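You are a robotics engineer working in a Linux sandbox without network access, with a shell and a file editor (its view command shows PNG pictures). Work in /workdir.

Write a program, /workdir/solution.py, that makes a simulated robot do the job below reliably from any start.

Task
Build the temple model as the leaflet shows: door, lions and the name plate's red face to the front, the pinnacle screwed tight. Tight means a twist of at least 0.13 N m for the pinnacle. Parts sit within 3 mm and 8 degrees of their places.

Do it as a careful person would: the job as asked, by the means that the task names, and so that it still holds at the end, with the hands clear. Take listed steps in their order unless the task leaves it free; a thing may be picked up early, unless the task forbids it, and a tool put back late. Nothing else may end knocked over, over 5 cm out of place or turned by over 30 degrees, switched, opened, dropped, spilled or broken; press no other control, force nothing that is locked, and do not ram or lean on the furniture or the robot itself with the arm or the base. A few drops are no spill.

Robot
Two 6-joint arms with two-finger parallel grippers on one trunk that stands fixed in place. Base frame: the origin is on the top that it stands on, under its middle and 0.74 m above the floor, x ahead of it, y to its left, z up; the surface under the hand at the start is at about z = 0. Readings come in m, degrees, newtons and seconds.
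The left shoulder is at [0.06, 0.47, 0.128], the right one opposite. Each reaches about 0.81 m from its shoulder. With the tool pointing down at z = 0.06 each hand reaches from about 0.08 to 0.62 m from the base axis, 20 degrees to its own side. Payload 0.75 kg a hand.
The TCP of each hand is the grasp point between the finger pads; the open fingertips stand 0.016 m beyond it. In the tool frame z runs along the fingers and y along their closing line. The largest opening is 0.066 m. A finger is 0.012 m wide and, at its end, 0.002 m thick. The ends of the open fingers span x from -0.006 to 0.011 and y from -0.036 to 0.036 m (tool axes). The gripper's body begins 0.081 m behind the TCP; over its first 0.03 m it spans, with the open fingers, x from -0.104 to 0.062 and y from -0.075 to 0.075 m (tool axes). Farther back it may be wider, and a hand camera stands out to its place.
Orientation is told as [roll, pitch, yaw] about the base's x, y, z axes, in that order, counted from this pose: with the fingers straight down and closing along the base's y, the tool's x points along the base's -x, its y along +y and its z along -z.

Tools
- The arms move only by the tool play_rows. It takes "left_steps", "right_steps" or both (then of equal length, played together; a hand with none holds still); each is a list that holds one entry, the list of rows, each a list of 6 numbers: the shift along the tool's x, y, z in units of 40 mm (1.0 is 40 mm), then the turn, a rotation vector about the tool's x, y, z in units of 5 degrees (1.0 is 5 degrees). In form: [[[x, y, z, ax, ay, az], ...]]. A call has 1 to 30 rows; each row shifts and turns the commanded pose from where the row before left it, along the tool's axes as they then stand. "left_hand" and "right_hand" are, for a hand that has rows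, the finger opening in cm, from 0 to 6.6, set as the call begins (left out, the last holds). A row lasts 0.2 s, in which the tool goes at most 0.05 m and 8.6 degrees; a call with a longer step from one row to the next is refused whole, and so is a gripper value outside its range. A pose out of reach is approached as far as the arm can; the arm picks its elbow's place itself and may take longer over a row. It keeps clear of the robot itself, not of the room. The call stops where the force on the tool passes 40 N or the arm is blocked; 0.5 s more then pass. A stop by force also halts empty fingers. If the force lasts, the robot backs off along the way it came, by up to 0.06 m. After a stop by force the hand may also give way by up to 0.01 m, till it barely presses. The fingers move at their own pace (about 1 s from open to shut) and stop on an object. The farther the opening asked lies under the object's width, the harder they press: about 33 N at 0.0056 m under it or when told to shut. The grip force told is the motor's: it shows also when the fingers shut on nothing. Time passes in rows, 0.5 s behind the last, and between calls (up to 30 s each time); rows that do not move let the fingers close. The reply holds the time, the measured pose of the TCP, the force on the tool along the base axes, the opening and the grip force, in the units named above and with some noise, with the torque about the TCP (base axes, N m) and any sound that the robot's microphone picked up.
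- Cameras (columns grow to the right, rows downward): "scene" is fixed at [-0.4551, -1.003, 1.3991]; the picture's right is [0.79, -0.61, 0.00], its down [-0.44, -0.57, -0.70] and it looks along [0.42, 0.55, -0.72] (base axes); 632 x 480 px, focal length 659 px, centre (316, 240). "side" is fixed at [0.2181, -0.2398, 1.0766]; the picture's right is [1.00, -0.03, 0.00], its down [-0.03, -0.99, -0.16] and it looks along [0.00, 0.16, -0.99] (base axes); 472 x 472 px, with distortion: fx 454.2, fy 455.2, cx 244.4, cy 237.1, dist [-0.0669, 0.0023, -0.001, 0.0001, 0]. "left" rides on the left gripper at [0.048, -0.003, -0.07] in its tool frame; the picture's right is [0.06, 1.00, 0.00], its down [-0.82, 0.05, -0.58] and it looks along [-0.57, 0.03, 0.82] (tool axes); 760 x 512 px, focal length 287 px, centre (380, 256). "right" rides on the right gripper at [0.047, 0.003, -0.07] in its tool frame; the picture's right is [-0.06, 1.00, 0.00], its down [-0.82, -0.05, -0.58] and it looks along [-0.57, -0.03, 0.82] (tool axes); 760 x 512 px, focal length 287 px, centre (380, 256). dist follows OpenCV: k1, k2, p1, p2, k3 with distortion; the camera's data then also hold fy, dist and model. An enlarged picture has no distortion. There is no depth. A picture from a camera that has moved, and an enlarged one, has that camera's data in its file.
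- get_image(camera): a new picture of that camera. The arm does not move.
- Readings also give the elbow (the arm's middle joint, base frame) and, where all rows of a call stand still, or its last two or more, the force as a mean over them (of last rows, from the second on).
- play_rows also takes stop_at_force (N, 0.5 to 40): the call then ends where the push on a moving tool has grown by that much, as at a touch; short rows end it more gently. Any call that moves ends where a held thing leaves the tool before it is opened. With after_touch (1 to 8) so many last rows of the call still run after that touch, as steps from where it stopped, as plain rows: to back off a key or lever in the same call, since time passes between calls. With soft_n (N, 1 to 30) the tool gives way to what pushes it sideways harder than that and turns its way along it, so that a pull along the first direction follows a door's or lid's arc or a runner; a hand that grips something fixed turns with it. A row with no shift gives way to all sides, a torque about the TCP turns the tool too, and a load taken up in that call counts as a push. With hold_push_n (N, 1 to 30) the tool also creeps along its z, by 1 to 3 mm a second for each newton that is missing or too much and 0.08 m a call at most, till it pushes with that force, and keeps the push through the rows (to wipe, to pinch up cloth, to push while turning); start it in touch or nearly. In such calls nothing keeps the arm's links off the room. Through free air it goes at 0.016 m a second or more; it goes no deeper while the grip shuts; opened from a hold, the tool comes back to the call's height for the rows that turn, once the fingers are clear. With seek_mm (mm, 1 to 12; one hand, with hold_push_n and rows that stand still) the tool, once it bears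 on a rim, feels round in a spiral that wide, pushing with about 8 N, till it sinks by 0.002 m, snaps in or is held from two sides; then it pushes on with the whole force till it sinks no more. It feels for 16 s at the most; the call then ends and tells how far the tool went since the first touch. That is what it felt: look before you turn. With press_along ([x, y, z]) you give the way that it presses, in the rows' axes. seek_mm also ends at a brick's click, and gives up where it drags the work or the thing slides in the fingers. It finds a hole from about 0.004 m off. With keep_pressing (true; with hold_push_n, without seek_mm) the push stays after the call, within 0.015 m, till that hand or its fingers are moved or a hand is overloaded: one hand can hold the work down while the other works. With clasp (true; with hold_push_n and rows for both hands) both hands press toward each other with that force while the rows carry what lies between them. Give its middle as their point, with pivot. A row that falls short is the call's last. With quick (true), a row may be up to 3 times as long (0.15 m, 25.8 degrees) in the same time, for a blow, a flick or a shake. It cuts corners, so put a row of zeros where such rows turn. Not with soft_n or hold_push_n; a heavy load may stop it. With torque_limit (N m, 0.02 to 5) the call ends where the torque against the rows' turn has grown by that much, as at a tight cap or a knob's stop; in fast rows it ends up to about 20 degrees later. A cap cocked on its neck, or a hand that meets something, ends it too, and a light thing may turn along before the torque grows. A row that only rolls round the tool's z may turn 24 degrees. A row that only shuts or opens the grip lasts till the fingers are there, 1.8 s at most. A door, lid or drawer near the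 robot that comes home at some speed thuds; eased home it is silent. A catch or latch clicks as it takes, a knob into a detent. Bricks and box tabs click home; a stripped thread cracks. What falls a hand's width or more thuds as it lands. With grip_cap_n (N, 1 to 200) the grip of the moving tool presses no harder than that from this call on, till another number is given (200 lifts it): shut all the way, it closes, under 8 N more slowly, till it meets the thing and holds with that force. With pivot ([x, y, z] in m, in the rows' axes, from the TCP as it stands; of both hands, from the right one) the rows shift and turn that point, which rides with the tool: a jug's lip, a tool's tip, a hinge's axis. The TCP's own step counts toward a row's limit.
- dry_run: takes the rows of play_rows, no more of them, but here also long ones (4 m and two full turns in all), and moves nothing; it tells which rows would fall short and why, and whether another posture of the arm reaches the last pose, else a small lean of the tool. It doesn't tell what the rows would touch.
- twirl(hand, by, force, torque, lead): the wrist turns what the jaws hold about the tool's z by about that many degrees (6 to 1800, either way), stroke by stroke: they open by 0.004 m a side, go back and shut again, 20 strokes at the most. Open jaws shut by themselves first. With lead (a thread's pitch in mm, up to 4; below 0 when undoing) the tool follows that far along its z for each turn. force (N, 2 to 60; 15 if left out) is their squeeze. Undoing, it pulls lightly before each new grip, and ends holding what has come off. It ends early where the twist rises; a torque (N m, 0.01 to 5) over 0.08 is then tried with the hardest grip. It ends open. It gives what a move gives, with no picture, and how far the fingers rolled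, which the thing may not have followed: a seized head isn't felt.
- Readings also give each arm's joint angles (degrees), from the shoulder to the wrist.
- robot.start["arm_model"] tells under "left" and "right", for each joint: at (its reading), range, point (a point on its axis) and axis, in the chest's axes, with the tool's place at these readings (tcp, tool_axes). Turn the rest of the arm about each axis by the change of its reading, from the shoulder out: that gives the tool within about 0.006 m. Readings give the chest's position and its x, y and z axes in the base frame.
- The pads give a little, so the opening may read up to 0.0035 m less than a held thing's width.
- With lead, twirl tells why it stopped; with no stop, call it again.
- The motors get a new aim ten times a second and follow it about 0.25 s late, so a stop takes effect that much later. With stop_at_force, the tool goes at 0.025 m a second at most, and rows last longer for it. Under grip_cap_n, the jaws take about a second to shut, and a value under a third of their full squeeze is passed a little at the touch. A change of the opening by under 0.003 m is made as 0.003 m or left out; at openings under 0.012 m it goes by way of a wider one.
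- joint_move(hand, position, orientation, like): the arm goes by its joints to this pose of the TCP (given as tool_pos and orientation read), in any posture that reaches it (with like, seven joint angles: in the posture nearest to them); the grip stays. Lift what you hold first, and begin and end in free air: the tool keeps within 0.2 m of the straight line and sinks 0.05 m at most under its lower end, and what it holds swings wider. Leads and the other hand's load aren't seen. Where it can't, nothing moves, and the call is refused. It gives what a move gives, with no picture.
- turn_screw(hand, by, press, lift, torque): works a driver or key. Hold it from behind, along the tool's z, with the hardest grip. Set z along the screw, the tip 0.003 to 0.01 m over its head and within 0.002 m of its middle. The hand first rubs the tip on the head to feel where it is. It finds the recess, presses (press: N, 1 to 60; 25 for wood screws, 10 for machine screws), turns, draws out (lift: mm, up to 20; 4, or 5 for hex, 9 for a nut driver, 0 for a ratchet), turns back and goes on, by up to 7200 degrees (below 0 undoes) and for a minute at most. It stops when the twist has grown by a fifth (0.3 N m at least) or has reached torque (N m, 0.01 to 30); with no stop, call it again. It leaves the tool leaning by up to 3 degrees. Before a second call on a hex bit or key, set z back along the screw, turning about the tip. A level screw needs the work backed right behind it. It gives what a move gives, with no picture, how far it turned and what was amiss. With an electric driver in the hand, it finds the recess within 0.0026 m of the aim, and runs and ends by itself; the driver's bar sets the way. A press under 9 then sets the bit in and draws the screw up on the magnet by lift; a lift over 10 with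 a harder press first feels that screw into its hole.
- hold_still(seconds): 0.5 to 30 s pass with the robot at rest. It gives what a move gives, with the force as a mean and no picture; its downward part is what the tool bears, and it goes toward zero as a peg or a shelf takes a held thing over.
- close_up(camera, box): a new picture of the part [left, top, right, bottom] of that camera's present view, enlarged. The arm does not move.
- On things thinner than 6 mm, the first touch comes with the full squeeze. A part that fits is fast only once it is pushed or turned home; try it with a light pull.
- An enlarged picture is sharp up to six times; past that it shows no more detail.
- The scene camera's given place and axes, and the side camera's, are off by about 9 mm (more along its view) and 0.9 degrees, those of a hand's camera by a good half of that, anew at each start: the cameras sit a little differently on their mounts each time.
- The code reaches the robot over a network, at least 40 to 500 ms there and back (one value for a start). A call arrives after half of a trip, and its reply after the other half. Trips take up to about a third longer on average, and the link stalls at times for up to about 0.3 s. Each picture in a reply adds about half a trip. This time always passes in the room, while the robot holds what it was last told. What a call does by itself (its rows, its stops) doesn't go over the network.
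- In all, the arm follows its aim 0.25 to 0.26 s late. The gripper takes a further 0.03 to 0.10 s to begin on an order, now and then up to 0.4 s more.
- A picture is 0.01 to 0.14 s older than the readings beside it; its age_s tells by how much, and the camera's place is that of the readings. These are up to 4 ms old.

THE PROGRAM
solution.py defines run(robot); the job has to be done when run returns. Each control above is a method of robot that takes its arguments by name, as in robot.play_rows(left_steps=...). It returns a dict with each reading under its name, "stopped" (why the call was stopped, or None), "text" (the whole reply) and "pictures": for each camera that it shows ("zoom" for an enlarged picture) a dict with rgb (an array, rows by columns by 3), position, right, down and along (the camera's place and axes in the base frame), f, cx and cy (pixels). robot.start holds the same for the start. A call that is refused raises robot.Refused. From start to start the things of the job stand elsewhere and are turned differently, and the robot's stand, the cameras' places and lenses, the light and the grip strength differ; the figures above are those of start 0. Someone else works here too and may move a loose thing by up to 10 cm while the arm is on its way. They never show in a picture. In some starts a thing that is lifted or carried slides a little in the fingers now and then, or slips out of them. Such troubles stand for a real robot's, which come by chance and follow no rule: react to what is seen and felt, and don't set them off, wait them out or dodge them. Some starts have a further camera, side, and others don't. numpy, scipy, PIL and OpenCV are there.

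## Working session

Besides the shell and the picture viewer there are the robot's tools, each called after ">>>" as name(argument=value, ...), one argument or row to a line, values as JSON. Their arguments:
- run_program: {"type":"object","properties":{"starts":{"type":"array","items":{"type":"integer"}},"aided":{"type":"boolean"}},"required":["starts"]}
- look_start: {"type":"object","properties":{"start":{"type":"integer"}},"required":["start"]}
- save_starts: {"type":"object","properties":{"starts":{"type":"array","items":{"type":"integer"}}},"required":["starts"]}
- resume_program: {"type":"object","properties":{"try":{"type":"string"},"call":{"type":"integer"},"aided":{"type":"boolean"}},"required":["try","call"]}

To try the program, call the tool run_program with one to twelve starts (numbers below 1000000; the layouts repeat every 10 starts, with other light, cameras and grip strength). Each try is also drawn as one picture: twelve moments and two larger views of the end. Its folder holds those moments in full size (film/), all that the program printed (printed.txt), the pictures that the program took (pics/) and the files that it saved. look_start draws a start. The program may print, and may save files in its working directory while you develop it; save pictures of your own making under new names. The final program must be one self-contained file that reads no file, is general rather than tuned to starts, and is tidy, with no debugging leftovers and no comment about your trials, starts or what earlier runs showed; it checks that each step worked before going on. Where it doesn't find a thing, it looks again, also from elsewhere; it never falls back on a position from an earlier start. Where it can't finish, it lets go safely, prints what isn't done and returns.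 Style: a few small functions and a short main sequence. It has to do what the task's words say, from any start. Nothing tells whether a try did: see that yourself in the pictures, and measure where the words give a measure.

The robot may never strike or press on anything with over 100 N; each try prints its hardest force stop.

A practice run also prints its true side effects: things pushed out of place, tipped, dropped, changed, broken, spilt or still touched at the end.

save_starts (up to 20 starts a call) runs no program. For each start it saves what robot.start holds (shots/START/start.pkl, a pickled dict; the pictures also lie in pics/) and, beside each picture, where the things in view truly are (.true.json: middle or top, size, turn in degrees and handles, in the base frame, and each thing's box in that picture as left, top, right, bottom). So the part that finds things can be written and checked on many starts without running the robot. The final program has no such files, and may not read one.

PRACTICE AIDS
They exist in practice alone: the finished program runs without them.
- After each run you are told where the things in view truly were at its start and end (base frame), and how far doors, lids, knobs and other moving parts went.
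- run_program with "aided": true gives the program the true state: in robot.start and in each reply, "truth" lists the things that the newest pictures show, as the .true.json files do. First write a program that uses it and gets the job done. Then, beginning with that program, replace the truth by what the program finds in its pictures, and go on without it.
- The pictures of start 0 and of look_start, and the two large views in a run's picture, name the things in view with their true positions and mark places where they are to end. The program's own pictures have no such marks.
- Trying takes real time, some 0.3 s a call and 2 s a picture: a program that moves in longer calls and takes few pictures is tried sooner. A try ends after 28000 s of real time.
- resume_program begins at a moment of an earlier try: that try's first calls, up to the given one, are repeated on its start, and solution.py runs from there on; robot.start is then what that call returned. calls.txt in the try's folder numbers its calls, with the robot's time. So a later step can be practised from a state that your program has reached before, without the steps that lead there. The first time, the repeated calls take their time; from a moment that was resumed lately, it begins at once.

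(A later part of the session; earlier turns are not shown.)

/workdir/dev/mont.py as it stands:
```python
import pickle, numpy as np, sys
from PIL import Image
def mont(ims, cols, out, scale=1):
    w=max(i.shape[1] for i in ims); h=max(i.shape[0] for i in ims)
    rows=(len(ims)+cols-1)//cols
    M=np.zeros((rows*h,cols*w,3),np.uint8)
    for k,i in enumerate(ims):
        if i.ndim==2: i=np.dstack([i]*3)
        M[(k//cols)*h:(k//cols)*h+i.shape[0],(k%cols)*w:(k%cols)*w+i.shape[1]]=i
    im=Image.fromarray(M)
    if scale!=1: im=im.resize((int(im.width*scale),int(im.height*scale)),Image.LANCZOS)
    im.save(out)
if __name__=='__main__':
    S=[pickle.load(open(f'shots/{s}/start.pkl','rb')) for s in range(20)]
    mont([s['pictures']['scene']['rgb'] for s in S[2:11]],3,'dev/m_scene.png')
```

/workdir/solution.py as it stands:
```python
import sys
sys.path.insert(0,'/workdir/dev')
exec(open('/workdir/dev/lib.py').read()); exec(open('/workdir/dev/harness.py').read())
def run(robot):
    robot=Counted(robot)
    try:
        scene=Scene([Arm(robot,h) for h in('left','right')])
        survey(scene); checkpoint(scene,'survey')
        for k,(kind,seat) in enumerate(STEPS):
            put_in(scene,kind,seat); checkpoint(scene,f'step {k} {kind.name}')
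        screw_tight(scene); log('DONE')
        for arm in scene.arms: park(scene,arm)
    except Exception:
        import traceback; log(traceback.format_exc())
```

```bash
cd /workdir/dev; cat src/i_work.py src/j_survey.py
```

```text
# ---------------------------------------------------------------- moving about and looking

PARKED = {'left': pose((300, 540, 260), DOWN), 'right': pose((300, -540, 260), DOWN)}


def go(scene, arm, goal, alone=True):
    """Takes the arm to a posture; the other arm first gets out of the way."""
    if alone:
        park(scene, scene.other(arm))
    for _ in range(3):
        if not arm.synced:
            arm.sync()
        path = plan_route(scene, arm, goal)
        if path is None:
            raise Trouble('no free way for the %s arm' % arm.hand)
        arrived = arm.follow(path)
        check_grip(arm)
        if arrived:
            return
    raise Trouble('the %s arm was stopped: %s' % (arm.hand, arm.reply['stopped']))


def check_grip(arm):
    if arm.load and arm.width < 0.3 * arm.load.width:
        raise Trouble('the %s slipped out of the fingers' % arm.load.kind.name)


def park(scene, arm):
    if norm(gap(PARKED[arm.hand], arm.tool())[:3]) > 80:
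        go(scene, arm, arm.solve(PARKED[arm.hand]), alone=False)


def visible_share(scene, arm, q, body):
    eye, tool = arm.camera(q)[:3, 3], arm.tool(q)
    points = apply(body.T, visible_edges(body.shape, apply(inv(body.T), eye), body.shape.reach / 6)[0])
    screens = [other for other in scene.around(body) if other.kind is not UNSEEN]
    return 1 - hidden(eye, points, screens + [Body(shape, tool @ T) for shape, T in arm.riders()]).mean()


def nearest_arm(scene, point):
    return min(scene.arms, key=lambda arm: norm(point - arm.chain.shoulder))


def face(scene, arm, body, distance, liking=None):
    """Takes the arm where its camera sees the body well; liking gives each posture and eye a further cost."""
    q, eyes = viewpoints(arm, body.middle, distance, 35, 2000)
    cost = arm.chain.strain(q) / 2 + norm((q - arm.q) * (1.5, 1.5, 1.5, 1, 1, 0.7), axis=1) + (liking(q, eyes) if liking else 0)
    cloud = scene.obstacles(arm, alone=True)
    for k in cost.argsort()[:150]:
        if clearance(arm, q[k], arm.width, cloud) > 35 and visible_share(scene, arm, q[k], body) > 0.65:
            go(scene, arm, q[k])
            return True
    return False


def measure(scene, view, body, radius, turn):
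    """The body as the picture has it, up to so many mm and degrees from where it is thought to be; None if it isn't there."""
    screens, covariance = scene.around(body), doubt(2, 2, lever=body.T[:3, 3] - body.middle)
    seen = Body(body.shape, body.T)
    if refit(view, seen, screens, covariance, 0) > 0.66:
        return seen
    slack = np.clip(body.shape.reach / 25, 1.2, 2.5)
    poses = turns_of(body.T, range(-turn, turn + 1, 3) if body.kind.turns or not body.upright else [0])
    before = [other for other in screens if norm(view.local(other.middle)) < norm(view.local(body.middle)) and other.placed]
    score, seen.T = search([view], body.shape, poses, grid(radius, slack), slack, before)
    match = refit(view, seen, screens, covariance, 6)
    return seen if match > 0.45 and score + match > 1.1 else None


def learn(scene, view, body, seen):
    scene.sightings.append(Sighting(view, seen, scene.around(body), body))
    scene.adjust()
    view.refresh()


def sight(scene, arm, body, radius, turn=0):
    """Takes a picture of a thing; where it is found, the scene learns from it."""
    view = arm.snap(body.points, radius + 4)
    seen = measure(scene, view, body, radius, turn)
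    if seen:
        learn(scene, view, body, seen)
    return bool(seen)


# ---------------------------------------------------------------- surveying the table

FLOOR = np.mgrid[30:700:5, -650:651:5, 0:1].reshape(3, -1).T.astype(float)
UNSEEN = Kind('unseen things', [box((30, 700), 700, (0, 100)), Solid(LEAFLET.shape.points * (1, 1.7, 1) + (600, 0, 0))])
BAND = ([0, 0, 380, 256], [380, 0, 760, 256])
LOOSE = [LARGE_ROOF, MIDDLE_ROOF, SMALL_ROOF, GROUND, MIDDLE, TOP, STAIR, STUPA, STUPA, BLOCK, PLATE, LION, LION, PINNACLE, RING]


def covered(arm, q, points):
    """Which points show well in the part of the picture that the fingers leave free."""
    T = arm.camera(q)
    local = apply(inv(T), points)
    across, down = (local[:, :2] / np.maximum(local[:, 2:], 1)).T
    steep = (T[2, 3] - points[:, 2]) / norm(local, axis=1) > 0.62
    return steep & (np.abs(across) < 1.15) & (down > -0.8) & (down < -0.3) & (norm(local, axis=1) * local[:, 2] < 450 ** 2)


def survey_postures(scene, arm, cells):
    """A short round of postures from which each cell is seen twice."""
    cells = cells[RANDOM.permutation(len(cells))[:400]] + 20 * UP
    q = np.vstack([viewpoints(arm, cell, 280, 50, 60)[0] for cell in cells[:150]])
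    cloud = scene.obstacles(arm, alone=True)
    q = np.array([p for p in RANDOM.permutation(q)[:500] if arm.tool(p)[0, 3] > 120 and clearance(arm, p, OPEN, cloud, enough=50) >= 50])
    cover, need, chosen = np.array([covered(arm, p, cells) for p in q]), np.ones(len(cells)), []
    while len(q) and len(chosen) < 8 and (cover @ need).max() > 0.02 * len(cells):
        best = (cover @ need).argmax()
        need = np.where(cover[best], (need == 1) * 0.4, need)
        cover[norm(q - q[best], axis=1) < 0.3] = False
        chosen.append(q[best])
    while chosen:
        yield chosen.pop(norm(np.array(chosen) - arm.q, axis=1).argmin())


def look_over(scene, cells):
    """Pictures of these cells of the table, each arm taking those on its side."""
    views = []
    for arm in sorted(scene.arms, key=lambda arm: abs(arm.tool()[1, 3])):
        own = cells[cells[:, 1] * np.sign(arm.chain.shoulder[1]) > -90]
        if len(own) > 0.3 * len(cells):
            for q in survey_postures(scene, arm, own):
                go(scene, arm, q)
                views += [arm.picture(half) for half in BAND]
    return views


def table_chroma(views):
    samples = [view.rgb[tuple(view.project(FLOOR[::31][view.sees(FLOOR[::31], view.blind)]).astype(int).T[::-1])] for view in views]
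    hues = chroma(np.vstack(samples))
    return np.median(hues[norm(hues - np.median(hues, axis=0), axis=1) < 0.1], axis=0)


def pin_down(views, kind, rests, centre, known):
    """The best score and pose of a part that rests near a place in one of these ways."""
    slack, radius = max(2, kind.shape.reach / 16), max(16, 0.35 * kind.shape.reach)
    shown = [view.sees(centre + kind.shape.points * 0.6, [*view.blind, *known]).mean() * view.scale(centre) ** 0.5 for view in views]
    views = [views[k] for k in np.argsort(shown)[::-1][:5] if shown[k] > 0]
    if not views:
        return 0, None
    step = 1.6 * slack / norm(kind.shape.size[:2] / 2) / DEG
    poses = [flat(*centre, yaw * DEG) @ rest for rest in rests for yaw in np.arange(0, kind.period(rest), step)]
    poses = [T for T in poses if kind is not LEAFLET or T[:3, 0] @ centre > 0]
    score, T = search(views, kind.shape, poses, grid(radius, slack), slack, known)
    for finer in (0.5,) if slack < 7 else (1, 0.5, 0.25):
        ways = (0, 90, 180, 270) if kind.grips and kind.turns == 1 and T[2, 2] > 0.99 else (0,)
        poses = turns_of(T, np.add.outer(ways, np.linspace(-2, 2, 5) * step * finer).ravel())
        score, T = search(views, kind.shape, poses, grid(4, 0.8) * slack * finer, slack * finer, known)
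    return score, T


def find(scene, views, kind, cells):
    """The best score and pose of a part among the likely places."""
    blocks = [body for body in scene.things if body.kind is BLOCK and kind is PLATE]
    trials = [([pose(5 * UP)], block.T[:3, 3], scene.around(block)) for block in blocks]
    places = list(itertools.islice(likely_places(views, kind, cells, scene.things), 6))
    ways = [kind.rests[:1]] + [kind.rests[1:]] * bool(kind.grips and kind.rests[1:])
    trials += [(rests, place, scene.things) for rests in ways for place in places]
    best = 0, None
    for trial in trials:
        best = max(best, pin_down(views, kind, *trial), key=lambda found: found[0])
        if best[0] > (1.2 if kind is LEAFLET else 0.88 if kind is PLATE else 0.97):
            break
    return best


def look_for(scene, kind, near):
    """Adds a part to the scene, looking first round a place and then ever wider."""
    for radius in (120, 250, 2000, 2000):
        cells = FLOOR[norm(FLOOR[:, :2] - near[:2], axis=1) < radius]
        views = look_over(scene, cells)
        score, T = find(scene, views, kind, cells)
        if score > 0.78:
            return enrol(scene, views, kind, T)
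    raise Trouble('the %s is nowhere to be seen' % kind.name)


def enrol(scene, views, kind, T):
    body = scene.add(kind, T, ON_TABLE if T[2, 2] > 0.99 else doubt((4, 4, 1), (4, 4, 10)))
    body.views = views
    return body


def front_evidence(scene, body):
    """For each side of the part, how much it looks like the front rather than like the others; 0 where it wasn't seen."""
    points, colour, sides = FRONTS[body.kind]
    sums = np.zeros((sides, 2))
    for view in body.views:
        seen = Body(body.shape, body.T)
        if not view.sees(body.middle[None], view.blind)[0] or fit([view], seen, scene.around(body), doubt(2, 1)) < 0.35:
            continue
        window = Window(view, seen.points, 0.5, ())
        for k in range(sides):
            T = seen.T @ flat(0, 0, 0, 2 * np.pi * k / sides)
            where, slant = apply(T, points), unit(view.T[:3, 3] - seen.middle) @ -T[:3, 0]
            if slant > 0.4 and view.sees(where, scene.around(body)).all():
                sums[k] += slant * window.read(window.colours, colour, where, np.zeros((1, 3)))[:, 0]
    return (sums[:, 0] - 0.33 * sums[:, 1]) / (sums[:, 1] + 0.1)


def find_front(scene, body):
    """Turns the body in the scene so that its front is the marked side; looks at more sides till that is plain."""
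    sides = FRONTS[body.kind][2]
    for attempt in range(6):
        evidence = front_evidence(scene, body)
        second, best = evidence.argsort()[-2:]
        T = body.T @ flat(0, 0, 0, 2 * np.pi * best / sides)
        if evidence[best] - evidence[second] > 0.17:
            scene.things.remove(body)
            return enrol(scene, None, body.kind, T)
        outward = np.array([body.T[:3, :3] @ rot(UP * 2 * np.pi * k / sides)[:, 0] for k in (best, second)]) * -1
        arm = sorted(scene.arms, key=lambda arm: norm(body.middle - arm.chain.shoulder))[attempt % 3 == 2]
        if face(scene, arm, body, 150, lambda q, eyes: -15 * np.minimum(0.65, (unit(eyes - body.middle) @ outward.T).max(1))):
            body.views = body.views + [arm.snap(body.points, 20)]
    raise Trouble("the front of the %s can't be made out" % body.kind.name)


# ---------------------------------------------------------------- calibrating the arms on the base

def see_fingers(scene, arm):
    """Finds the camera's place on the hand from where the fingertips show."""
    tips = Body(fingertips(arm.width), arm.tool())
    view = arm.snap(apply(tips.T, tips.shape.edges[:, :3]), 14)
    view.blind = []
    tips.T = search([view], tips.shape, [arm.tool(view.q)], grid(22, 1.5, 3), 1.5)[1]
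    if fit([view], tips, [], doubt(3, 0.4, lever=tips.T[:3, 3] - view.T[:3, 3]), 2) < 0.66:
        return False
    scene.sightings.append(Sighting(view, tips, [], None))
    scene.adjust()
    return True


def see_base(scene, arm, spread):
    """Finds the base in a picture whose camera may be off by so many degrees, and learns from it."""
    base = scene.base
    view = arm.snap(base.points, 25)
    known = any(sighting.landmark for sighting in scene.sightings)
    poses = turns_of(base.T, range(-6, 7, 3) if known else range(0, 360, 6))
    T = search([view], base.shape, poses, grid(14 * spread, 5), 5)[1]
    poses = [nudged(T, np.r_[0, 0, 0, turn]) for turn in RANDOM.normal(size=(10 * spread, 3)) * spread / 2 * DEG]
    seen = Body(base.shape, search([view], base.shape, [T] + poses, grid(12, 3, 3), 3)[1])
    if refit(view, seen, [], doubt(5, 2), 12, 0.68) < 0.6:
        return False
    if not known:
        base.T = base.expected = flat(*seen.T[:2, 3], 0, yaw_of(seen.T))
    scene.sightings.append(Sighting(view, seen, [], base))
    scene.adjust(3)
    return True


def calibrate(scene, arm):
    """Looks at the fingertips, and at the base from several very different postures."""
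    postures, fingers_seen, count = [arm.q], False, 0
    for _ in range(14):
        face(scene, arm, scene.base, 210,
             lambda q, eyes: -5 * np.minimum(1.2, norm((q[:, None] - postures)[..., 3:] * (1.5, 1.5, 1), axis=2).min(1)))
        postures.append(arm.q)
        fingers_seen = fingers_seen or see_fingers(scene, arm)
        count += see_base(scene, arm, 5 if count < 2 else 2)
        if count >= 5 and fingers_seen:
            return
    raise Trouble("the %s arm's camera can't make out the base" % arm.hand)


def learn_from(scene, views, body):
    """Improves the calibration by all views that show a thing."""
    for view in views:
        view.refresh()
        seen = view.sees(body.middle[None], view.blind)[0] and measure(scene, view, body, 6, 0)
        if seen:
            learn(scene, view, body, seen)
    for view in views:
        view.refresh()


def survey(scene):
    """Finds the base, calibrates both arms on it, and finds the leaflet and all parts."""
    unseen = [scene.add(UNSEEN, flat(0, y)) for y in (-350, 350)]
    views = look_over(scene, FLOOR)
    for arm in scene.arms:
        arm.table = table_chroma([view for view in views if view.arm is arm])
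    for _ in range(3):
        place = next(likely_places(views, BASE, FLOOR[::3], []), None)
        if place is not None:
            break
        views += look_over(scene, FLOOR)
    else:
        raise Trouble('the base is nowhere to be seen')
    scene.base = scene.add(BASE, pose(place), doubt((30, 30, 0.05), (0.02, 0.02, 10)))
    scene.things = unseen
    for arm in sorted(scene.arms, key=lambda arm: abs(arm.tool()[1, 3])):
        calibrate(scene, arm)
    scene.things, missing = [scene.base], []
    learn_from(scene, views, scene.base)
    for kind in [LEAFLET] + LOOSE:
        score, T = find(scene, views, kind, FLOOR)
        if score > 0.8:
            learn_from(scene, views * (kind in TOWER[:6]), enrol(scene, views, kind, T))
        else:
            missing.append((kind, scene.base.T if T is None else T))
    for kind, T in missing:
        look_for(scene, kind, T[:3, 3])
```

```bash
cd /workdir/dev; cat src/k_build.py src/l_screw.py; cat summ.py show.py ed.py
```

```text
# ---------------------------------------------------------------- taking and setting down

ROUGH = inv(np.diag([1.3, 1.3, 1.5, 2 * DEG, 2 * DEG, 2.5 * DEG]))
FINE = inv(np.diag([0.4, 0.4, 2.5, 1.3 * DEG, 1.3 * DEG, 1 * DEG]))
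SEATED = doubt((0.7, 0.7, 0.4), (0.3, 0.3, 2))


def held_pose(arm):
    return arm.tool() @ arm.load.T


def holding(arm, T):
    """The tool's pose that brings the held part to this pose."""
    return T @ inv(arm.load.T)


def look_at_load(arm, covariance):
    """Measures how the part sits in the fingers; returns how well it matched."""
    view = arm.snap(apply(held_pose(arm), arm.load.shape.points), 8)
    tool = arm.tool(view.q)
    view.blind, seen = view.blind[:1], Body(arm.load.shape, tool @ arm.load.T)
    match = refit(view, seen, [], covariance, 5, 0.55)
    if match > 0.4:
        arm.load.T = inv(tool) @ seen.T
    return match


def in_fingers(arm, slide, swing):
    tool = arm.tool()
    return doubt((slide, 0.5, slide), (0.7, swing, 0.7), tool[:3, :3], held_pose(arm)[:3, 3] - apply(tool, PADS))


def lose(scene, body):
    scene.things.remove(body)
    scene.lost.append((body.kind, body.middle))


def take(scene, arm, body, grasp, width):
    """Looks at a part from above its grasp, takes it and lifts it."""
    go(scene, arm, arm.solve(backed(body.T @ grasp, standoff(body.kind) + 20)))
    if not sight(scene, arm, body, 10, 6):
        lose(scene, body)
        raise Trouble('the %s is not where it was' % body.kind.name)
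    T = body.T @ grasp
    arm.follow(arm.line(backed(T, 8)), 14, **{arm.hand + '_hand': min(width + 14, OPEN) / 10})
    arm.settle(backed(T, 8), PADS, ROUGH / 1.5)
    arm.follow(arm.line(T), 6)
    arm.settle(T, PADS, ROUGH)
    arm.grip(0)
    if abs(arm.width + 1.2 - width) > min(3.5, width / 2):
        withdraw(arm, body.kind, width + 14)
        lose(scene, body)
        raise Trouble('the fingers missed the %s' % body.kind.name)
    scene.things.remove(body)
    arm.load = Body(body.shape, inv(arm.tool()) @ body.T, body.kind)
    arm.load.width = arm.width
    look_at_load(arm, doubt((1.5, 1.5, 0.15), (0.7, 0.7, 2)))
    arm.follow(arm.line(lifted(arm.tool(), 28)), 12)
    check_grip(arm)


def withdraw(arm, kind, opening):
    arm.grip(opening)
    arm.follow(arm.line(backed(arm.tool(), standoff(kind))), 12)


def let_go(arm):
    """Opens the fingers and backs off; returns where the part was left."""
    arm.relax()
    kind, T, arm.load = arm.load.kind, held_pose(arm), None
    withdraw(arm, kind, arm.width + 11)
    return T


def set_down(scene, arm, goal):
    """Stands the held part on the table."""
    kind = arm.load.kind
    go(scene, arm, arm.solve(holding(arm, lifted(goal, 25))))
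    look_at_load(arm, in_fingers(arm, 1, 2))
    arm.follow(arm.line(holding(arm, lifted(goal, -2))), 7, free=False)
    T = let_go(arm)
    return enrol(scene, None, kind, flat(*T[:2, 3], 0, yaw_of(T)) if T[2, 2] > 0.8 else T)


def enter(arm, rim):
    """One try at getting the part into its place from just above; returns where it came to rest, from the rim.

    The shoulder alone takes it past the rim, so that the other joints' friction holds the aim."""
    q, point = arm.solve(holding(arm, rim)), arm.load.T[:3, 3]
    arc = arm.chain.jacobian(q, point)[:, 1]
    sink, hover = np.eye(6)[1] / -arc[2], arm.tool(q + np.eye(6)[1] * 5.5 / arc[2])
    arm.follow(arm.line(hover), 10)
    arm.settle(hover, point, FINE @ (np.eye(6) - np.outer(arc / arc[2] * (1, 1, 0, 1, 1, 1), np.eye(6)[2])))
    inside = arm.q + sink * (held_pose(arm)[2, 3] - rim[2, 3] + 4)
    arm.follow([inside, inside + arm.solve(holding(arm, lifted(rim, -4))) - q], 7, free=False)
    check_grip(arm)
    return gap(held_pose(arm), rim)


def insert(arm, goal):
    """Feels for the part's place, each time where it is likeliest, and then pushes the part home."""
    kind = arm.load.kind
    guesses = RANDOM.normal(size=(500, 3)) * RANDOM.choice((0.6, 1.4), (500, 1)) * (1, 1, 0)
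    near, odds, aim = norm(guesses[:, None] - guesses, axis=2) < 0.7, np.ones(500), np.zeros(3)
    for _ in range(10):
        rest = enter(arm, pose(aim) @ lifted(goal, kind.goes_in))
        if rest[2] < -3.2:
            arm.follow(arm.line(holding(arm, pose(aim) @ lifted(goal, -5))), 5, free=False)
            return
        odds *= 1 - 0.85 * (norm(guesses - aim - rest[:3] * (1, 1, 0), axis=1) < 0.7)
        aim = guesses[(near @ odds).argmax()]
        arm.follow(arm.line(holding(arm, lifted(goal, kind.goes_in + 14))), 10)
        look_at_load(arm, in_fingers(arm, 0.5, 2))
    raise Trouble("the %s won't go into its place" % kind.name)


def table_poses(scene, body, rest, tilts=(0,)):
    """Poses in which the part may be left on the table for a while."""
    spots = free_spots(scene, body, np.array([280, np.clip(body.T[1, 3], -300, 100)]), 245)
    spots = spots[norm(spots - (body.T[:2, 3] + scene.base.T[:2, 3]) / 2, axis=1).argsort()][:90:3]
    tilted = [pose(UP * abs(np.sin(tilt * DEG)) * body.shape.size[0] / 2, rot((0, tilt * DEG, 0))) @ rest for tilt in tilts]
    return [flat(*spot, 0, turn * DEG) @ T for spot in spots for T in tilted for turn in range(0, body.kind.period(T), 30)]


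def seat_of(scene, seat):
    """The thing that a seat lies on, and the seat in that thing's frame."""
    below = [body for body in scene.things if body.placed and body.kind.top and body.kind.turns]
    if seat[2, 3] < TERRACE_TOP or not below:
        return scene.base, seat
    anchor = max(below, key=lambda body: body.T[2, 3])
    return anchor, inv(anchor.seat) @ seat


def carry(scene, body, seat):
    """Moves a part to its seat, or else to where it can be taken better; True if it is in its seat."""
    kind = body.kind
    seats = turns_of(seat, range(0, 360, 360 // (kind.turns or 12)))
    if body.upright:
        plan = plan_move(scene, body, [scene.base.T @ T for T in seats], kind.goes_in + 22, table_poses(scene, body, np.eye(4)))
    else:
        lying = pose(-body.T[:3, 3] * (1, 1, 0)) @ body.T
        plan = plan_move(scene, body, table_poses(scene, body, np.eye(4), (0, 18, -18)), 25, table_poses(scene, body, lying))
    if plan is None:
        raise Trouble("the %s can't be taken where it is" % kind.name)
    arm, index, goal, direct = plan
    grasp, width = (values[index] for values in grasps_of(kind))
    if not (direct and body.upright):
        take(scene, arm, body, grasp, width)
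        set_down(scene, arm, goal)
        return False
    seat = inv(scene.base.T) @ goal
    anchor, offset = seat_of(scene, seat)
    if kind in TOWER:
        go(scene, arm, arm.solve(lifted(goal, kind.goes_in + 22) @ grasp))
        sight(scene, arm, anchor, 4)
    take(scene, arm, body, grasp, width)
    go(scene, arm, arm.solve(holding(arm, lifted(anchor.T @ offset, kind.goes_in + 22))))
    look_at_load(arm, in_fingers(arm, 1, 2))
    if kind not in TOWER or kind.shape.size[0] < 60:
        sight(scene, arm, anchor, 3)
    insert(arm, anchor.T @ offset)
    body = scene.add(kind, let_go(arm), doubt(2, 2))
    body.seat, body.views = seat, None
    return check_seat(scene, arm, body, anchor.T @ offset)


def check_seat(scene, arm, body, goal):
    """Looks whether the part sits in its place; a picture tells distances less well than bearings."""
    view = arm.snap(body.points, 12)
    seen = measure(scene, view, body, 5, 0)
    if seen is None:
        lose(scene, body)
        raise Trouble("the %s didn't stay where it was put" % body.kind.name)
    miss, ray = seen.middle - apply(goal, body.shape.middle), unit(seen.middle - view.T[:3, 3])
    if norm(np.cross(miss, ray)) > 2.5 or abs(miss @ ray) > 5 or norm(gap(seen.T, goal)[3:5]) > 6 * DEG:
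        body.T = body.expected = seen.T
        return False
    body.T, body.expected, body.prior, body.placed = goal, goal, inv(SEATED), True
    learn(scene, view, body, seen)
    return True


def recover(scene):
    """After a mishap: notes what has left the fingers, stands down what hasn't, and looks for what is lost."""
    for arm in scene.arms:
        if arm.load and arm.width < 0.3 * arm.load.width:
            scene.lost.append((arm.load.kind, held_pose(arm)[:3, 3]))
            arm.load = None
        if arm.load:
            body = Body(arm.load.shape, held_pose(arm), arm.load.kind)
            moves = Moves(scene, body, table_poses(scene, body, np.eye(4)), 25)
            a, g = scene.arms.index(arm), norm(moves.grasps - inv(arm.load.T), axis=(1, 2)).argmin()
            while not moves.confirm(a, moves.cost[a, :, g].argmin(), g):
                pass
            set_down(scene, arm, moves.poses[moves.cost[a, :, g].argmin()])
        elif arm.width < 40:
            arm.grip(OPEN)
    while scene.lost:
        look_for(scene, *scene.lost[0])
        del scene.lost[0]


def put_in(scene, kind, seat):
    """Gets a part of this kind into the seat."""
    for _ in range(8):
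        try:
            recover(scene)
            loose = [body for body in scene.things if body.kind is kind and not body.placed]
            body = min(loose, key=lambda body: norm(body.middle - apply(scene.base.T, seat[:3, 3])))
            if kind in FRONTS and body.views:
                body = find_front(scene, body)
            if carry(scene, body, seat):
                return
        except Trouble as trouble:
            print(trouble)
    raise Trouble('the %s is not in its place' % kind.name)


# ---------------------------------------------------------------- screwing the pinnacle on

TIGHT = 0.21
PINCH = np.array([0.0, 0, 11])
CENTRED = inv(np.diag([0.8, 0.8, 1.2, 1.5 * DEG, 1.5 * DEG, 4 * DEG]))


class Stroke:
    """Tool poses that turn about the pinnacle's upright axis; near the end of the arm's reach the tool leans."""

    def __init__(self, scene, point):
        self.point = point
        arms = sorted(scene.arms, key=lambda arm: norm(point - arm.chain.shoulder))
        for (self.lean, self.half), self.arm in itertools.product([(0, 72), (4, 60), (8, 60), (13, 48), (20, 48), (30, 36)], arms):
            if self.arm.chain.strain(self.path(-self.half, self.half)).max() < 1.5:
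                return
        raise Trouble('the pinnacle is out of reach')

    def at(self, angle, lean=None):
        x, y, _ = self.point - self.arm.chain.shoulder
        R = rot(UP * (np.arctan2(y, x) - angle * DEG)) @ DOWN @ rot([0, -(lean or self.lean) * DEG, 0])
        return pose(self.point - R @ PINCH, R)

    def path(self, first, last, press=0):
        angles = np.linspace(first, last, int(abs(last - first) / 8) + 2)[1:]
        return self.arm.solve(np.array([lifted(self.at(angle), -press) for angle in angles]))


def wind(stroke, twists):
    """Grips and turns step by step, noting the twist; returns the angle reached and whether the pinnacle is tight."""
    arm, angle = stroke.arm, -stroke.half
    arm.settle(stroke.at(angle), PINCH, CENTRED)
    arm.grip(0)
    while angle < stroke.half and 19.5 < arm.width < 23.2:
        step = np.clip(24 - 100 * max(0, twists[-1]), 6, 24)
        if not arm.follow(stroke.path(angle, angle + step, 1), free=False, torque_limit=0.4):
            raise Trouble('the turning was stopped: %s' % arm.reply['stopped'])
        angle += step
        twists.append(arm.twist)
        if min(twists[-2:]) - np.clip(np.median(twists), 0, 0.06) > TIGHT:
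            return angle, True
    if angle < stroke.half:
        raise Trouble("the fingers don't hold the pinnacle")
    return angle, False


def unwind(scene, stroke, angle):
    """Turns the storeys back through their play till the top roof stands square."""
    arm, roof = stroke.arm, next(body for body in scene.things if body.kind is SMALL_ROOF)
    for _ in range(2):
        seen = measure(scene, arm.snap(roof.points, 8), roof, 4, 21)
        skew = gap(seen.T, scene.base.T @ roof.seat)[5] / DEG if seen else 0
        if abs(skew) > 1.5:
            arm.follow(stroke.path(angle, angle + skew), free=False)
            angle += skew


def screw(scene, pinnacle):
    """Turns the pinnacle stroke by stroke till it is tight."""
    stroke = Stroke(scene, apply(pinnacle.T, UP * (8 - THREAD)))
    arm, twists = stroke.arm, [0]
    arm.grip(46)
    go(scene, arm, arm.solve(backed(stroke.at(0, max(17, stroke.lean)), 60)))
    if not sight(scene, arm, pinnacle, 5):
        raise Trouble('the pinnacle is not where it was put')
    stroke.point[:2] = pinnacle.T[:2, 3]
    try:
        for T in (stroke.at(0, max(17, stroke.lean)), stroke.at(0)):
            arm.follow(arm.line(T), 10)
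        angle = 0
        for _ in range(30):
            arm.follow(stroke.path(angle, -stroke.half))
            angle, tight = wind(stroke, twists)
            if tight:
                return unwind(scene, stroke, angle)
            arm.grip(36)
        raise Trouble("the pinnacle turns but doesn't get tight")
    finally:
        arm.grip(46)
        for T in (stroke.at(0), stroke.at(0, max(17, stroke.lean))):
            arm.follow(arm.line(T), 10)
        withdraw(arm, PINNACLE, 46)


def screw_tight(scene):
    """Screws the pinnacle on and looks whether it has come down onto the ring."""
    pinnacle = next(body for body in scene.things if body.kind is PINNACLE)
    for _ in range(3):
        try:
            screw(scene, pinnacle)
            break
        except Trouble as trouble:
            print(trouble)
    else:
        raise Trouble('the pinnacle is not tight')
    lowered = scene.move(pinnacle, lifted(pinnacle.T, -THREAD))
    if not check_seat(scene, min(scene.arms, key=lambda arm: norm(arm.tool()[:3, 3] - lowered.middle)), lowered, lowered.T):
        raise Trouble("the pinnacle is tight but doesn't sit on the ring")
import sys,glob,re
# one-line-per-start summary of the logs of a run
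for d in sorted(glob.glob(f'/workdir/runs/{sys.argv[1]}*')):
    L=open(d+'/log.txt').read().split('\n'); out=[]; ent=0; sf=0
    for l in L:
        if ' enter ' in l: ent+=1
        if 'settle False' in l: sf+=1
        m=re.search(r'CHECKPOINT (\d+) step \d+ (.*)',l)
        if m:
            if ent!=1: out.append(f'{m[2]}x{ent}')
            ent=0
        if 'PRINT' in l or 'STOPPED' in l or 'REFUSED' in l or 'Error' in l or 'Trouble' in l or ('TEXT' in l and 'ound' in l): out.append(re.sub(r' t=\d+ r=\d+|PRINT ','',l)[:110])
        if 'SEAT' in l and 'False' in l: out.append(re.sub(r' t=\d+ r=\d+','',l))
    last=[l for l in L if l.startswith('[')][-1]
    print(d.split('/')[-1],'DONE' if any('DONE' in l for l in L) else 'NOT DONE',last.split(']')[0]+']',f'settlefail {sf}','|','; '.join(out))
import sys,glob,cv2,numpy as np
sys.path.insert(0,'/workdir/dev')
from mont import mont
d=glob.glob(f'/workdir/runs/{sys.argv[1]}*')[0]; ims=[]
for n in sys.argv[2].split(','):
    for k in (range(int(n.split('-')[0]),int(n.split('-')[1])+1) if '-' in n else [int(n)]):
        for f in glob.glob(f'{d}/fit_{k:03d}_*'):
            im=cv2.imread(f)[...,::-1]; s=float(sys.argv[4]) if len(sys.argv)>4 else .7
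            im=np.ascontiguousarray(cv2.resize(im,None,fx=s,fy=s,interpolation=cv2.INTER_AREA)); cv2.putText(im,str(k),(5,20),0,.7,(0,255,255),2); ims.append(im)
mont(ims,int(sys.argv[3]) if len(sys.argv)>3 else 3,'/workdir/dev/m.png')
def sub(p,*pairs):
    p='/workdir/dev/'+p; s=open(p).read()
    for a,b in pairs:
        assert a in s,(p,a)
        s=s.replace(a,b)
    open(p,'w').write(s)
```

View /workdir/start0/pics/000_scene.png

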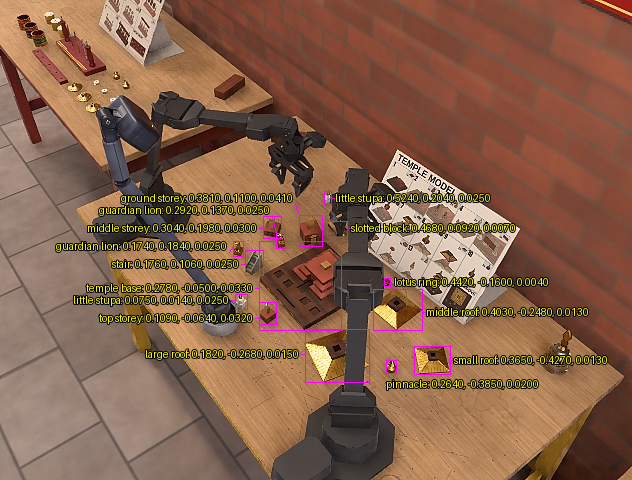

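```bash
cd /workdir/dev; python summ.py 019; ls /workdir/runs/019_start35 | head -30; grep -n "pinnacle" /workdir/runs/019_start35/log.txt | tail -20
```

```text
019_start31 DONE [652 t=1102 r=1036] settlefail 1 | [224] SEAT name plate False [ 1.14 -0.24  4.14 -0.35 -1.63 -0.21]; name platex8
019_start32 DONE [628 t=1083 r=984] settlefail 3 | lionx2
019_start33 NOT DONE [674 t=1335 r=973] settlefail 8 | [179] STOPPED play_rows stopped in row 5 (right hand): the force on the tool passed its limit at 42 N (the rea; [212] STOPPED play_rows stopped in row 5 (right hand): the force on the tool passed its limit at 46 N (the rea; [231] STOPPED play_rows stopped in row 5 (right hand): the force on the tool passed its limit at 46 N (the rea; [247] the lion won't go into its place; [251] STOPPED play_rows stopped in row 6 (right hand): the force on the tool passed its limit at 40 N (the rea; lionx11; name platex3; [481] STOPPED play_rows stopped in row 6 (right hand): the held thing left the tool; the commanded pose is now; [481] the middle storey slipped out of the fingers; [542] STOPPED play_rows stopped in row 12 (right hand): the held thing left the tool; the commanded pose is no; [542] the middle roof slipped out of the fingers; [558] the middle roof is not where it was; [594] the middle roof is not where it was; [609] the middle roof is not where it was; [627] the middle roof is not where it was; [644] the middle roof is not where it was; [661] the middle roof is not where it was; [674] the middle roof is not where it was;     raise Trouble('the %s is not in its place' % kind.name); <run_path>.Trouble: the middle roof is not in its place
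019_start35 NOT DONE [460 t=898 r=689] settlefail 5 | middle storeyx2; top storeyx9; [460] the pinnacle can't be taken where it is; [460] the pinnacle can't be taken where it is; [460] the pinnacle can't be taken where it is; [460] the pinnacle can't be taken where it is; [460] the pinnacle can't be taken where it is; [460] the pinnacle can't be taken where it is; [460] the pinnacle can't be taken where it is; [460] the pinnacle can't be taken where it is;     raise Trouble('the %s is not in its place' % kind.name); <run_path>.Trouble: the pinnacle is not in its place
019_start37 DONE [749 t=1387 r=1206] settlefail 10 | [296] no free way for the right arm; top storeyx3; [425] STOPPED play_rows stopped in row 1 (right hand): the held thing left the tool; the commanded pose is now; [425] the small roof slipped out of the fingers
019_start39 NOT DONE [231 t=441 r=443] settlefail 1 | [80] the stair is not where it was; [125] the stair didn't stay where it was put; [231] the stair can't be taken where it is; [231] the stair can't be taken where it is; [231] the stair can't be taken where it is; [231] the stair can't be taken where it is; [231] the stair can't be taken where it is; [231] the stair can't be taken where it is;     raise Trouble('the %s is not in its place' % kind.name); <run_path>.Trouble: the stair is not in its place
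calls.txt
ck_116.pkl
ck_144.pkl
ck_163.pkl
ck_182.pkl
ck_204.pkl
ck_229.pkl
ck_252.pkl
ck_282.pkl
ck_304.pkl
ck_400.pkl
ck_425.pkl
ck_459.pkl
ck_76.pkl
ck_96.pkl
film
film.png
fit_001_base.jpg
fit_002_base.jpg
fit_003_base.jpg
fit_004_base.jpg
fit_005_base.jpg
fit_006_base.jpg
fit_007_base.jpg
fit_008_base.jpg
fit_009_base.jpg
fit_010_base.jpg
fit_011_base.jpg
fit_012_base.jpg
fit_013_base.jpg
122:[76 t=139 r=189]  find pinnacle 1.11 (array([ 146., -371.,    0.]), -6, 0)
430:[460 t=898 r=681] PLAN pinnacle [ 146. -371.    0.] None
431:[460 t=898 r=681] PRINT the pinnacle can't be taken where it is
432:[460 t=898 r=682] PLAN pinnacle [ 146. -371.    0.] None
433:[460 t=898 r=682] PRINT the pinnacle can't be taken where it is
434:[460 t=898 r=683] PLAN pinnacle [ 146. -371.    0.] None
435:[460 t=898 r=683] PRINT the pinnacle can't be taken where it is
436:[460 t=898 r=684] PLAN pinnacle [ 146. -371.    0.] None
437:[460 t=898 r=684] PRINT the pinnacle can't be taken where it is
438:[460 t=898 r=685] PLAN pinnacle [ 146. -371.    0.] None
439:[460 t=898 r=685] PRINT the pinnacle can't be taken where it is
440:[460 t=898 r=686] PLAN pinnacle [ 146. -371.    0.] None
441:[460 t=898 r=686] PRINT the pinnacle can't be taken where it is
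442:[460 t=898 r=687] PLAN pinnacle [ 146. -371.    0.] None
443:[460 t=898 r=687] PRINT the pinnacle can't be taken where it is
444:[460 t=898 r=689] PLAN pinnacle [ 146. -371.    0.] None
445:[460 t=898 r=689] PRINT the pinnacle can't be taken where it is
452:<run_path>.Trouble: the pinnacle is not in its place
```

```bash
cd /workdir/dev; cat fake.py; cat p1.py p2.py; sed -n 1,200p /workdir/runs/019_start31/log.txt | grep -n "plate" | head -40
```

```text
# kinematic stand-in for the robot, to catch plain bugs
import sys,pickle,os,numpy as np
os.makedirs('/tmp/fk',exist_ok=True); os.chdir('/tmp/fk')
ns={'__name__':'solution'}; exec(open('/workdir/solution.py').read(),ns); globals().update({k:v for k,v in ns.items() if k!='__name__'})
st=pickle.load(open('/workdir/runs/010_start3/log.pkl','rb'))[0]
class R:
    class Refused(Exception): pass
    def __init__(s): s.start=st; s.T={h:read_pose(st,h) for h in('left','right')}; s.K={h:Chain(st,h) for h in s.T}; s.w={h:.066 for h in s.T}; s.t=0; s.M={h:inv(s.T[h])@camera_pose(st['pictures'][h]) for h in s.T}
    def rep(s):
        r=dict(t=s.t,stopped=None,text='')
        for h,T in s.T.items():
            K=s.K[h]; q=K.inverse(T); q=q-SAG*K.levers(q); T=K.forward(q)
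            r.update({h+'_tool_pos':T[:3,3]/1000,h+'_orientation':Rotation.from_matrix(T[:3,:3]@DOWN).as_euler('xyz',degrees=True),h+'_joint angles':np.insert(q*K.sign/DEG,2,0),h+'_width':s.w[h],h+'_grasp_force':0,h+'_wrist_force':[0,0,0]})
        return r
    def joint_move(s,hand,position,orientation,like): s.T[hand]=read_pose({'a_tool_pos':position,'a_orientation':orientation},'a'); return s.rep()
    def play_rows(s,**k):
        for h in s.T:
            if h+'_hand' in k: s.w[h]=k[h+'_hand']/100 or WIDTH[0]/1000
            for r in k.get(h+'_steps',[[]])[0]:
                r=np.array(r); assert norm(r[:3])<1.25 and norm(r[3:])<1.72; s.T[h]=s.T[h]@pose(r[:3]*40,rot(r[3:]*5*DEG)); s.t+=.2
        s.t+=.7; return s.rep()
    def get_image(s,camera,key=None):
        C=read_pose(s.rep(),camera)@s.M[camera]; return dict(pictures={key or camera:{**st['pictures'][camera],'position':C[:3,3]/1000,'right':C[:3,0],'down':C[:3,1],'along':C[:3,2]}})
    def close_up(s,camera,box): return s.get_image(camera,'zoom')
WIDTH=[22]
run(R()); print(open('log.txt').read())
exec(open('/workdir/dev/s1.py').read())
ims=[]
for n in ALL:
    st,arms,V,B=calibrated(n)
    for a in arms: a.table=table_chroma(V['survey',a.hand])
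    pl=[b for b in B if b.kind is PLATE]
    if not pl: continue
    b=pl[0]; out=[]
    for v in sum(V.values(),[]):
        if not v.sees(b.middle[None],v.blind+[o for o in B if o.kind not in(PLATE,BLOCK)])[0]: continue
        sl=unit(v.T[:3,3]-b.middle)@-b.T[:3,0]
        if abs(sl)<.2: continue
        s=Body(b.shape,b.T); m=fit([v],s,[o for o in B if o is not b],doubt(2,1))
        y,z=np.meshgrid(np.arange(-45,45,.4),np.arange(35,-2,-.4))
        P=apply(s.T,np.c_[np.full(y.size,-1.4*np.sign(sl)),y.ravel()*-np.sign(sl),z.ravel()])
        im=cv2.remap(v.rgb,v.project(P).reshape(*y.shape,2).astype(np.float32),None,cv2.INTER_LINEAR)
        c=np.median(chroma(im[25:55,25:-25]).reshape(-1,2),0)-v.arm.table
        im=np.ascontiguousarray(np.vstack([im,np.zeros((18,im.shape[1],3),np.uint8)])); cv2.putText(im,f'{n} {sl:.2f} m{m:.2f} {c[0]:.2f} {c[1]:.2f}',(2,106),0,.45,(255,255,255),1); out.append(im)
    ims+=out[:6]
mont(ims,7,'/workdir/dev/m.png')
exec(open('/workdir/dev/s1.py').read())
ims=[]
print([(np.arccos(T[2,2])/DEG,T[:3,3]) for T in PINNACLE.rests])
for n in (29,21,22):
    st,arms,V,B=calibrated(n)
    for a in arms: a.table=table_chroma(V['survey',a.hand])
    vs=V['survey','left']+V['survey','right']
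    b=[b for b in B if b.kind is PINNACLE][0]; known=[o for o in B if o is not b]; print(b.t)
    pl=list(itertools.islice(likely_places(vs,PINNACLE,FLOOR,known),3)); print(pl)
    for r in PINNACLE.rests: sc,T=pin_down(vs,PINNACLE,[r],pl[0],known); print(round(sc,2),apply(T,PINNACLE.shape.middle),T[:3,2])
    s=Body(PINNACLE.shape,T); k=0
    for v in vs:
        if v.sees(s.middle[None],v.blind)[0] and k<7:
            u=v.project(s.middle).astype(int); r=int(35*v.scale(s.middle)); im=cv2.copyMakeBorder(draw(v,[s],(),2,scale=3),900,900,900,900,0); u=u*3+900; r*=3
            ims.append(cv2.resize(im[u[1]-r:u[1]+r,u[0]-r:u[0]+r],(260,260),interpolation=cv2.INTER_AREA)); k+=1
mont(ims,6,'/workdir/dev/m.png')
103:[77 t=124 r=138]  find name plate 1.1 (array([390., 134.,   5.]), 163, 0)
```

```bash
cd /workdir/dev; sed -n 210,290p /workdir/runs/019_start31/log.txt | cut -c1-190
```

```text
[194 t=354 r=348]   settle True 2 [-0.45 -0.44 -1.13 -0.02 -0.6  -0.03]
[195 t=356 r=349]  enter [ 0.79 -0.3  -5.42 -0.53  1.04  0.04] F [-1.1, -1.8, 11.7]
[196 t=357 r=350]  down [ 1.53  0.42  0.25  0.09 -0.16  0.03] [-0.9, -0.5, 14.0]
[198 t=359 r=352]   grip 31.8 -> 31.9 0.1
[200 t=361 r=353]   fit 63 measure stupa right m=0.77 [-0.67  0.42  0.83  0.74  0.21 -0.11]
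[200 t=361 r=353]   measure stupa [-0.67  0.42  0.83  0.74  0.21 -0.11]
[200 t=361 r=353] SEAT stupa True [ 0.64  0.28  0.28  0.13  0.06 -0.02]
[200 t=361 r=353] CHECKPOINT 200 step 4 stupa
[201 t=362 r=354]   grip 66 -> 65.8 0.1
[201 t=362 r=354]  front name plate [0. 0.]
[202 t=367 r=356]   go right 1 [ 302. -540.  262.]
[203 t=370 r=357]   go left 2 [340. 199. 130.]
[204 t=370 r=358]  front name plate [0.   0.35]
[204 t=370 r=358] PLAN name plate [390. 134.   5.] ('left', 'lean', 17, array([ 222., -150.,   11.]), True)
[205 t=375 r=360]   go left 1 [395. 150.  94.]
[206 t=375 r=361]   fit 64 measure name_plate left m=0.78 [ 0.57  0.87  0.05  0.31  0.35 -0.  ]
[206 t=375 r=361]   measure name_plate [ 0.57  0.87  0.05  0.31  0.35 -0.  ]
[209 t=380 r=363]   grip 0 -> 2.1 26.6
[210 t=380 r=364]   fit 65 look_at_load name_plate left m=0.77 [ 0.19  0.12 -0.01  0.38  0.48 -0.05]
[212 t=387 r=369]   go left 1 [ 221. -151.   66.]
[213 t=387 r=369]   fit 66 look_at_load name_plate left m=0.74 [ 0.22  0.51  0.17  0.18 -0.16 -0.17]
[214 t=387 r=370]   fit 67 measure base left m=0.52 [ 0.93 -0.06 -0.8  -0.34 -0.18  0.21]
[214 t=387 r=371]   fit 68 measure base left m=0.57 s=0.39 [ 0.83  2.45  0.64 -0.43 -0.89 -0.35]
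[214 t=387 r=371]   measure base None
[218 t=393 r=375]   settle True 3 [-0.06  0.21 -0.31  0.16 -0.23  0.07]
[219 t=394 r=376]  enter [ 0.39  0.78 -4.36  0.08  0.46  0.  ] F [1.0, -3.0, 1.8]
[220 t=396 r=378]  down [ 0.59 -0.08 -0.98 -0.03 -0.01 -0.04] [-1.3, 5.3, 0.4]
[222 t=398 r=379]   grip 13.1 -> 13.0 0.1
[224 t=400 r=381]   fit 69 measure name_plate left m=0.80 [ 0.76  0.32 -0.86 -0.22 -1.62 -0.07]
[224 t=400 r=381]   measure name_plate [ 0.76  0.32 -0.86 -0.22 -1.62 -0.07]
[224 t=400 r=381] SEAT name plate False [ 1.14 -0.24  4.14 -0.35 -1.63 -0.21]
[225 t=401 r=381]   grip 66 -> 65.5 0.0
[225 t=401 r=382] PLAN name plate [ 224. -151.   15.] ('right', 'lean', 0, array([ 222., -150.,   11.]), True)
[227 t=409 r=385]   go left 2 [299. 539. 262.]
[228 t=414 r=387]   go right 3 [ 223. -146.  106.]
[229 t=414 r=388]   fit 70 measure name_plate right m=0.86 [-0.61  0.07 -0.03  0.02  0.01  0.11]
[229 t=414 r=388]   measure name_plate [-0.61  0.07 -0.03  0.02  0.01  0.11]
[231 t=417 r=389]   settle True 1 [ 0.21  0.59  0.89  0.62 -0.38 -0.19]
[233 t=420 r=391]   grip 0 -> 2.1 25.7
[234 t=420 r=391]   fit 71 look_at_load name_plate right m=0.87 [ 0.14 -0.11  0.    0.    0.48  0.17]
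[236 t=424 r=395]   go right 1 [ 223. -146.   72.]
[237 t=424 r=396]   fit 72 look_at_load name_plate right m=0.86 [ 0.22 -0.11  0.06 -0.19 -0.43  0.04]
[238 t=424 r=396]   fit 73 measure base right m=0.60 [ 0.46 -0.02 -0.42  0.23 -0.33 -0.02]
[238 t=424 r=397]   fit 74 measure base right m=0.60 s=0.55 [ 0.46 -0.02 -0.42  0.23 -0.33 -0.02]
[238 t=424 r=397]   measure base [ 0.46 -0.02 -0.42  0.23 -0.33 -0.02]
[242 t=431 r=403]   settle True 3 [ 0.05 -0.18 -0.86  0.13 -0.9   0.24]
[243 t=432 r=405]  enter [ 1.45  1.    1.46  0.24  0.7  -0.24] F [-2.8, -6.9, 24.8]
[245 t=434 r=407]   fit 75 look_at_load name_plate right m=0.90 [ 0.03 -0.33  0.05 -0.76  0.26 -0.09]
[249 t=439 r=411]   settle True 3 [-0.02  0.24  0.65 -0.03 -0.17  0.16]
[250 t=441 r=412]  enter [ 0.87  0.29  1.15  0.4   0.08 -0.15] F [-4.3, -7.1, 25.4]
[252 t=442 r=414]   fit 76 look_at_load name_plate right m=0.89 [-0.05 -0.68  0.04 -1.28  0.01 -0.07]
[257 t=449 r=419]   settle True 4 [-0.24  0.16  0.07  0.03 -0.34  0.13]
[258 t=450 r=421]  enter [ 1.11  0.97  1.02  0.33  0.24 -0.01] F [-3.9, -5.7, 25.3]
[260 t=452 r=423]   fit 77 look_at_load name_plate right m=0.88 [ 0.01  0.08  0.03 -0.01  0.03  0.07]
[263 t=456 r=426]   settle True 2 [ 0.2   0.31  0.73  0.24 -0.15  0.18]
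[264 t=458 r=427]  enter [ 0.37  0.52  0.97  0.12  0.04 -0.15] F [-3.6, -7.5, 24.3]
[266 t=459 r=429]   fit 78 look_at_load name_plate right m=0.88 [0.01 0.08 0.03 0.05 0.07 0.03]
[268 t=462 r=432]   settle True 1 [ 0.31  0.65  1.4   0.19 -0.22  0.04]
[269 t=464 r=433]  enter [ 0.82  0.48  0.89  0.18  0.01 -0.03] F [-5.1, -8.7, 24.6]
[271 t=465 r=435]   fit 79 look_at_load name_plate right m=0.87 [-0.02 -0.15  0.02 -0.28  0.05  0.03]
[273 t=468 r=437]   settle True 1 [ 0.28  0.32  0.42  0.17 -0.18  0.12]
[274 t=470 r=439]  enter [ 0.79  1.01  0.34  0.4  -0.13 -0.21] F [-3.7, -8.2, 22.7]
[276 t=471 r=441]   fit 80 look_at_load name_plate right m=0.90 [ 0.07 -0.76 -0.12 -1.64 -0.06 -0.1 ]
[281 t=478 r=446]   settle True 4 [ 0.09  0.5   1.12  0.5  -0.28 -0.09]
[282 t=479 r=448]  enter [ 0.35  0.62 -4.78 -0.44  0.27  0.23] F [-1.5, -1.1, 12.1]
[283 t=481 r=449]  down [ 1.09  1.64  0.87  0.58 -0.31  0.08] [-1.3, -2.3, 21.2]
[285 t=482 r=451]   grip 13.1 -> 13.0 0.1
[287 t=484 r=453]   fit 81 measure name_plate right m=0.84 [ 0.14  0.17  0.    0.09 -0.68  0.15]
[287 t=484 r=453]   measure name_plate [ 0.14  0.17  0.    0.09 -0.68  0.15]
[287 t=484 r=453] SEAT name plate True [ 0.74  0.5  -0.01 -0.01 -0.3   0.21]
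[287 t=484 r=453] CHECKPOINT 287 step 5 name plate
[288 t=486 r=453]   grip 66 -> 66.0 0.1
[288 t=486 r=453]  front ground storey [ 0.    0.    0.   -0.28]
[289 t=489 r=455]   go right 1 [ 169. -184.  131.]
[290 t=489 r=455]  front ground storey [ 0.    0.    0.29 -0.28]
[290 t=489 r=456] PLAN ground storey [ 138. -126.    0.] ('right', 'lean', 0, array([ 359., -151.,   53.]), True)
[291 t=493 r=457]   go right 1 [ 363. -150.  146.]
[292 t=493 r=458]   fit 82 measure base right m=0.93 [ 1.    1.1  -0.01  0.08 -0.06 -0.02]
[292 t=493 r=458]   measure base [ 1.    1.1  -0.01  0.08 -0.06 -0.02]
[293 t=497 r=460]   go right 1 [ 138. -122.  141.]
[294 t=497 r=460]   fit 83 measure ground_storey right m=0.85 [ 0.17 -0.3   0.12  0.03  0.13  0.02]
```

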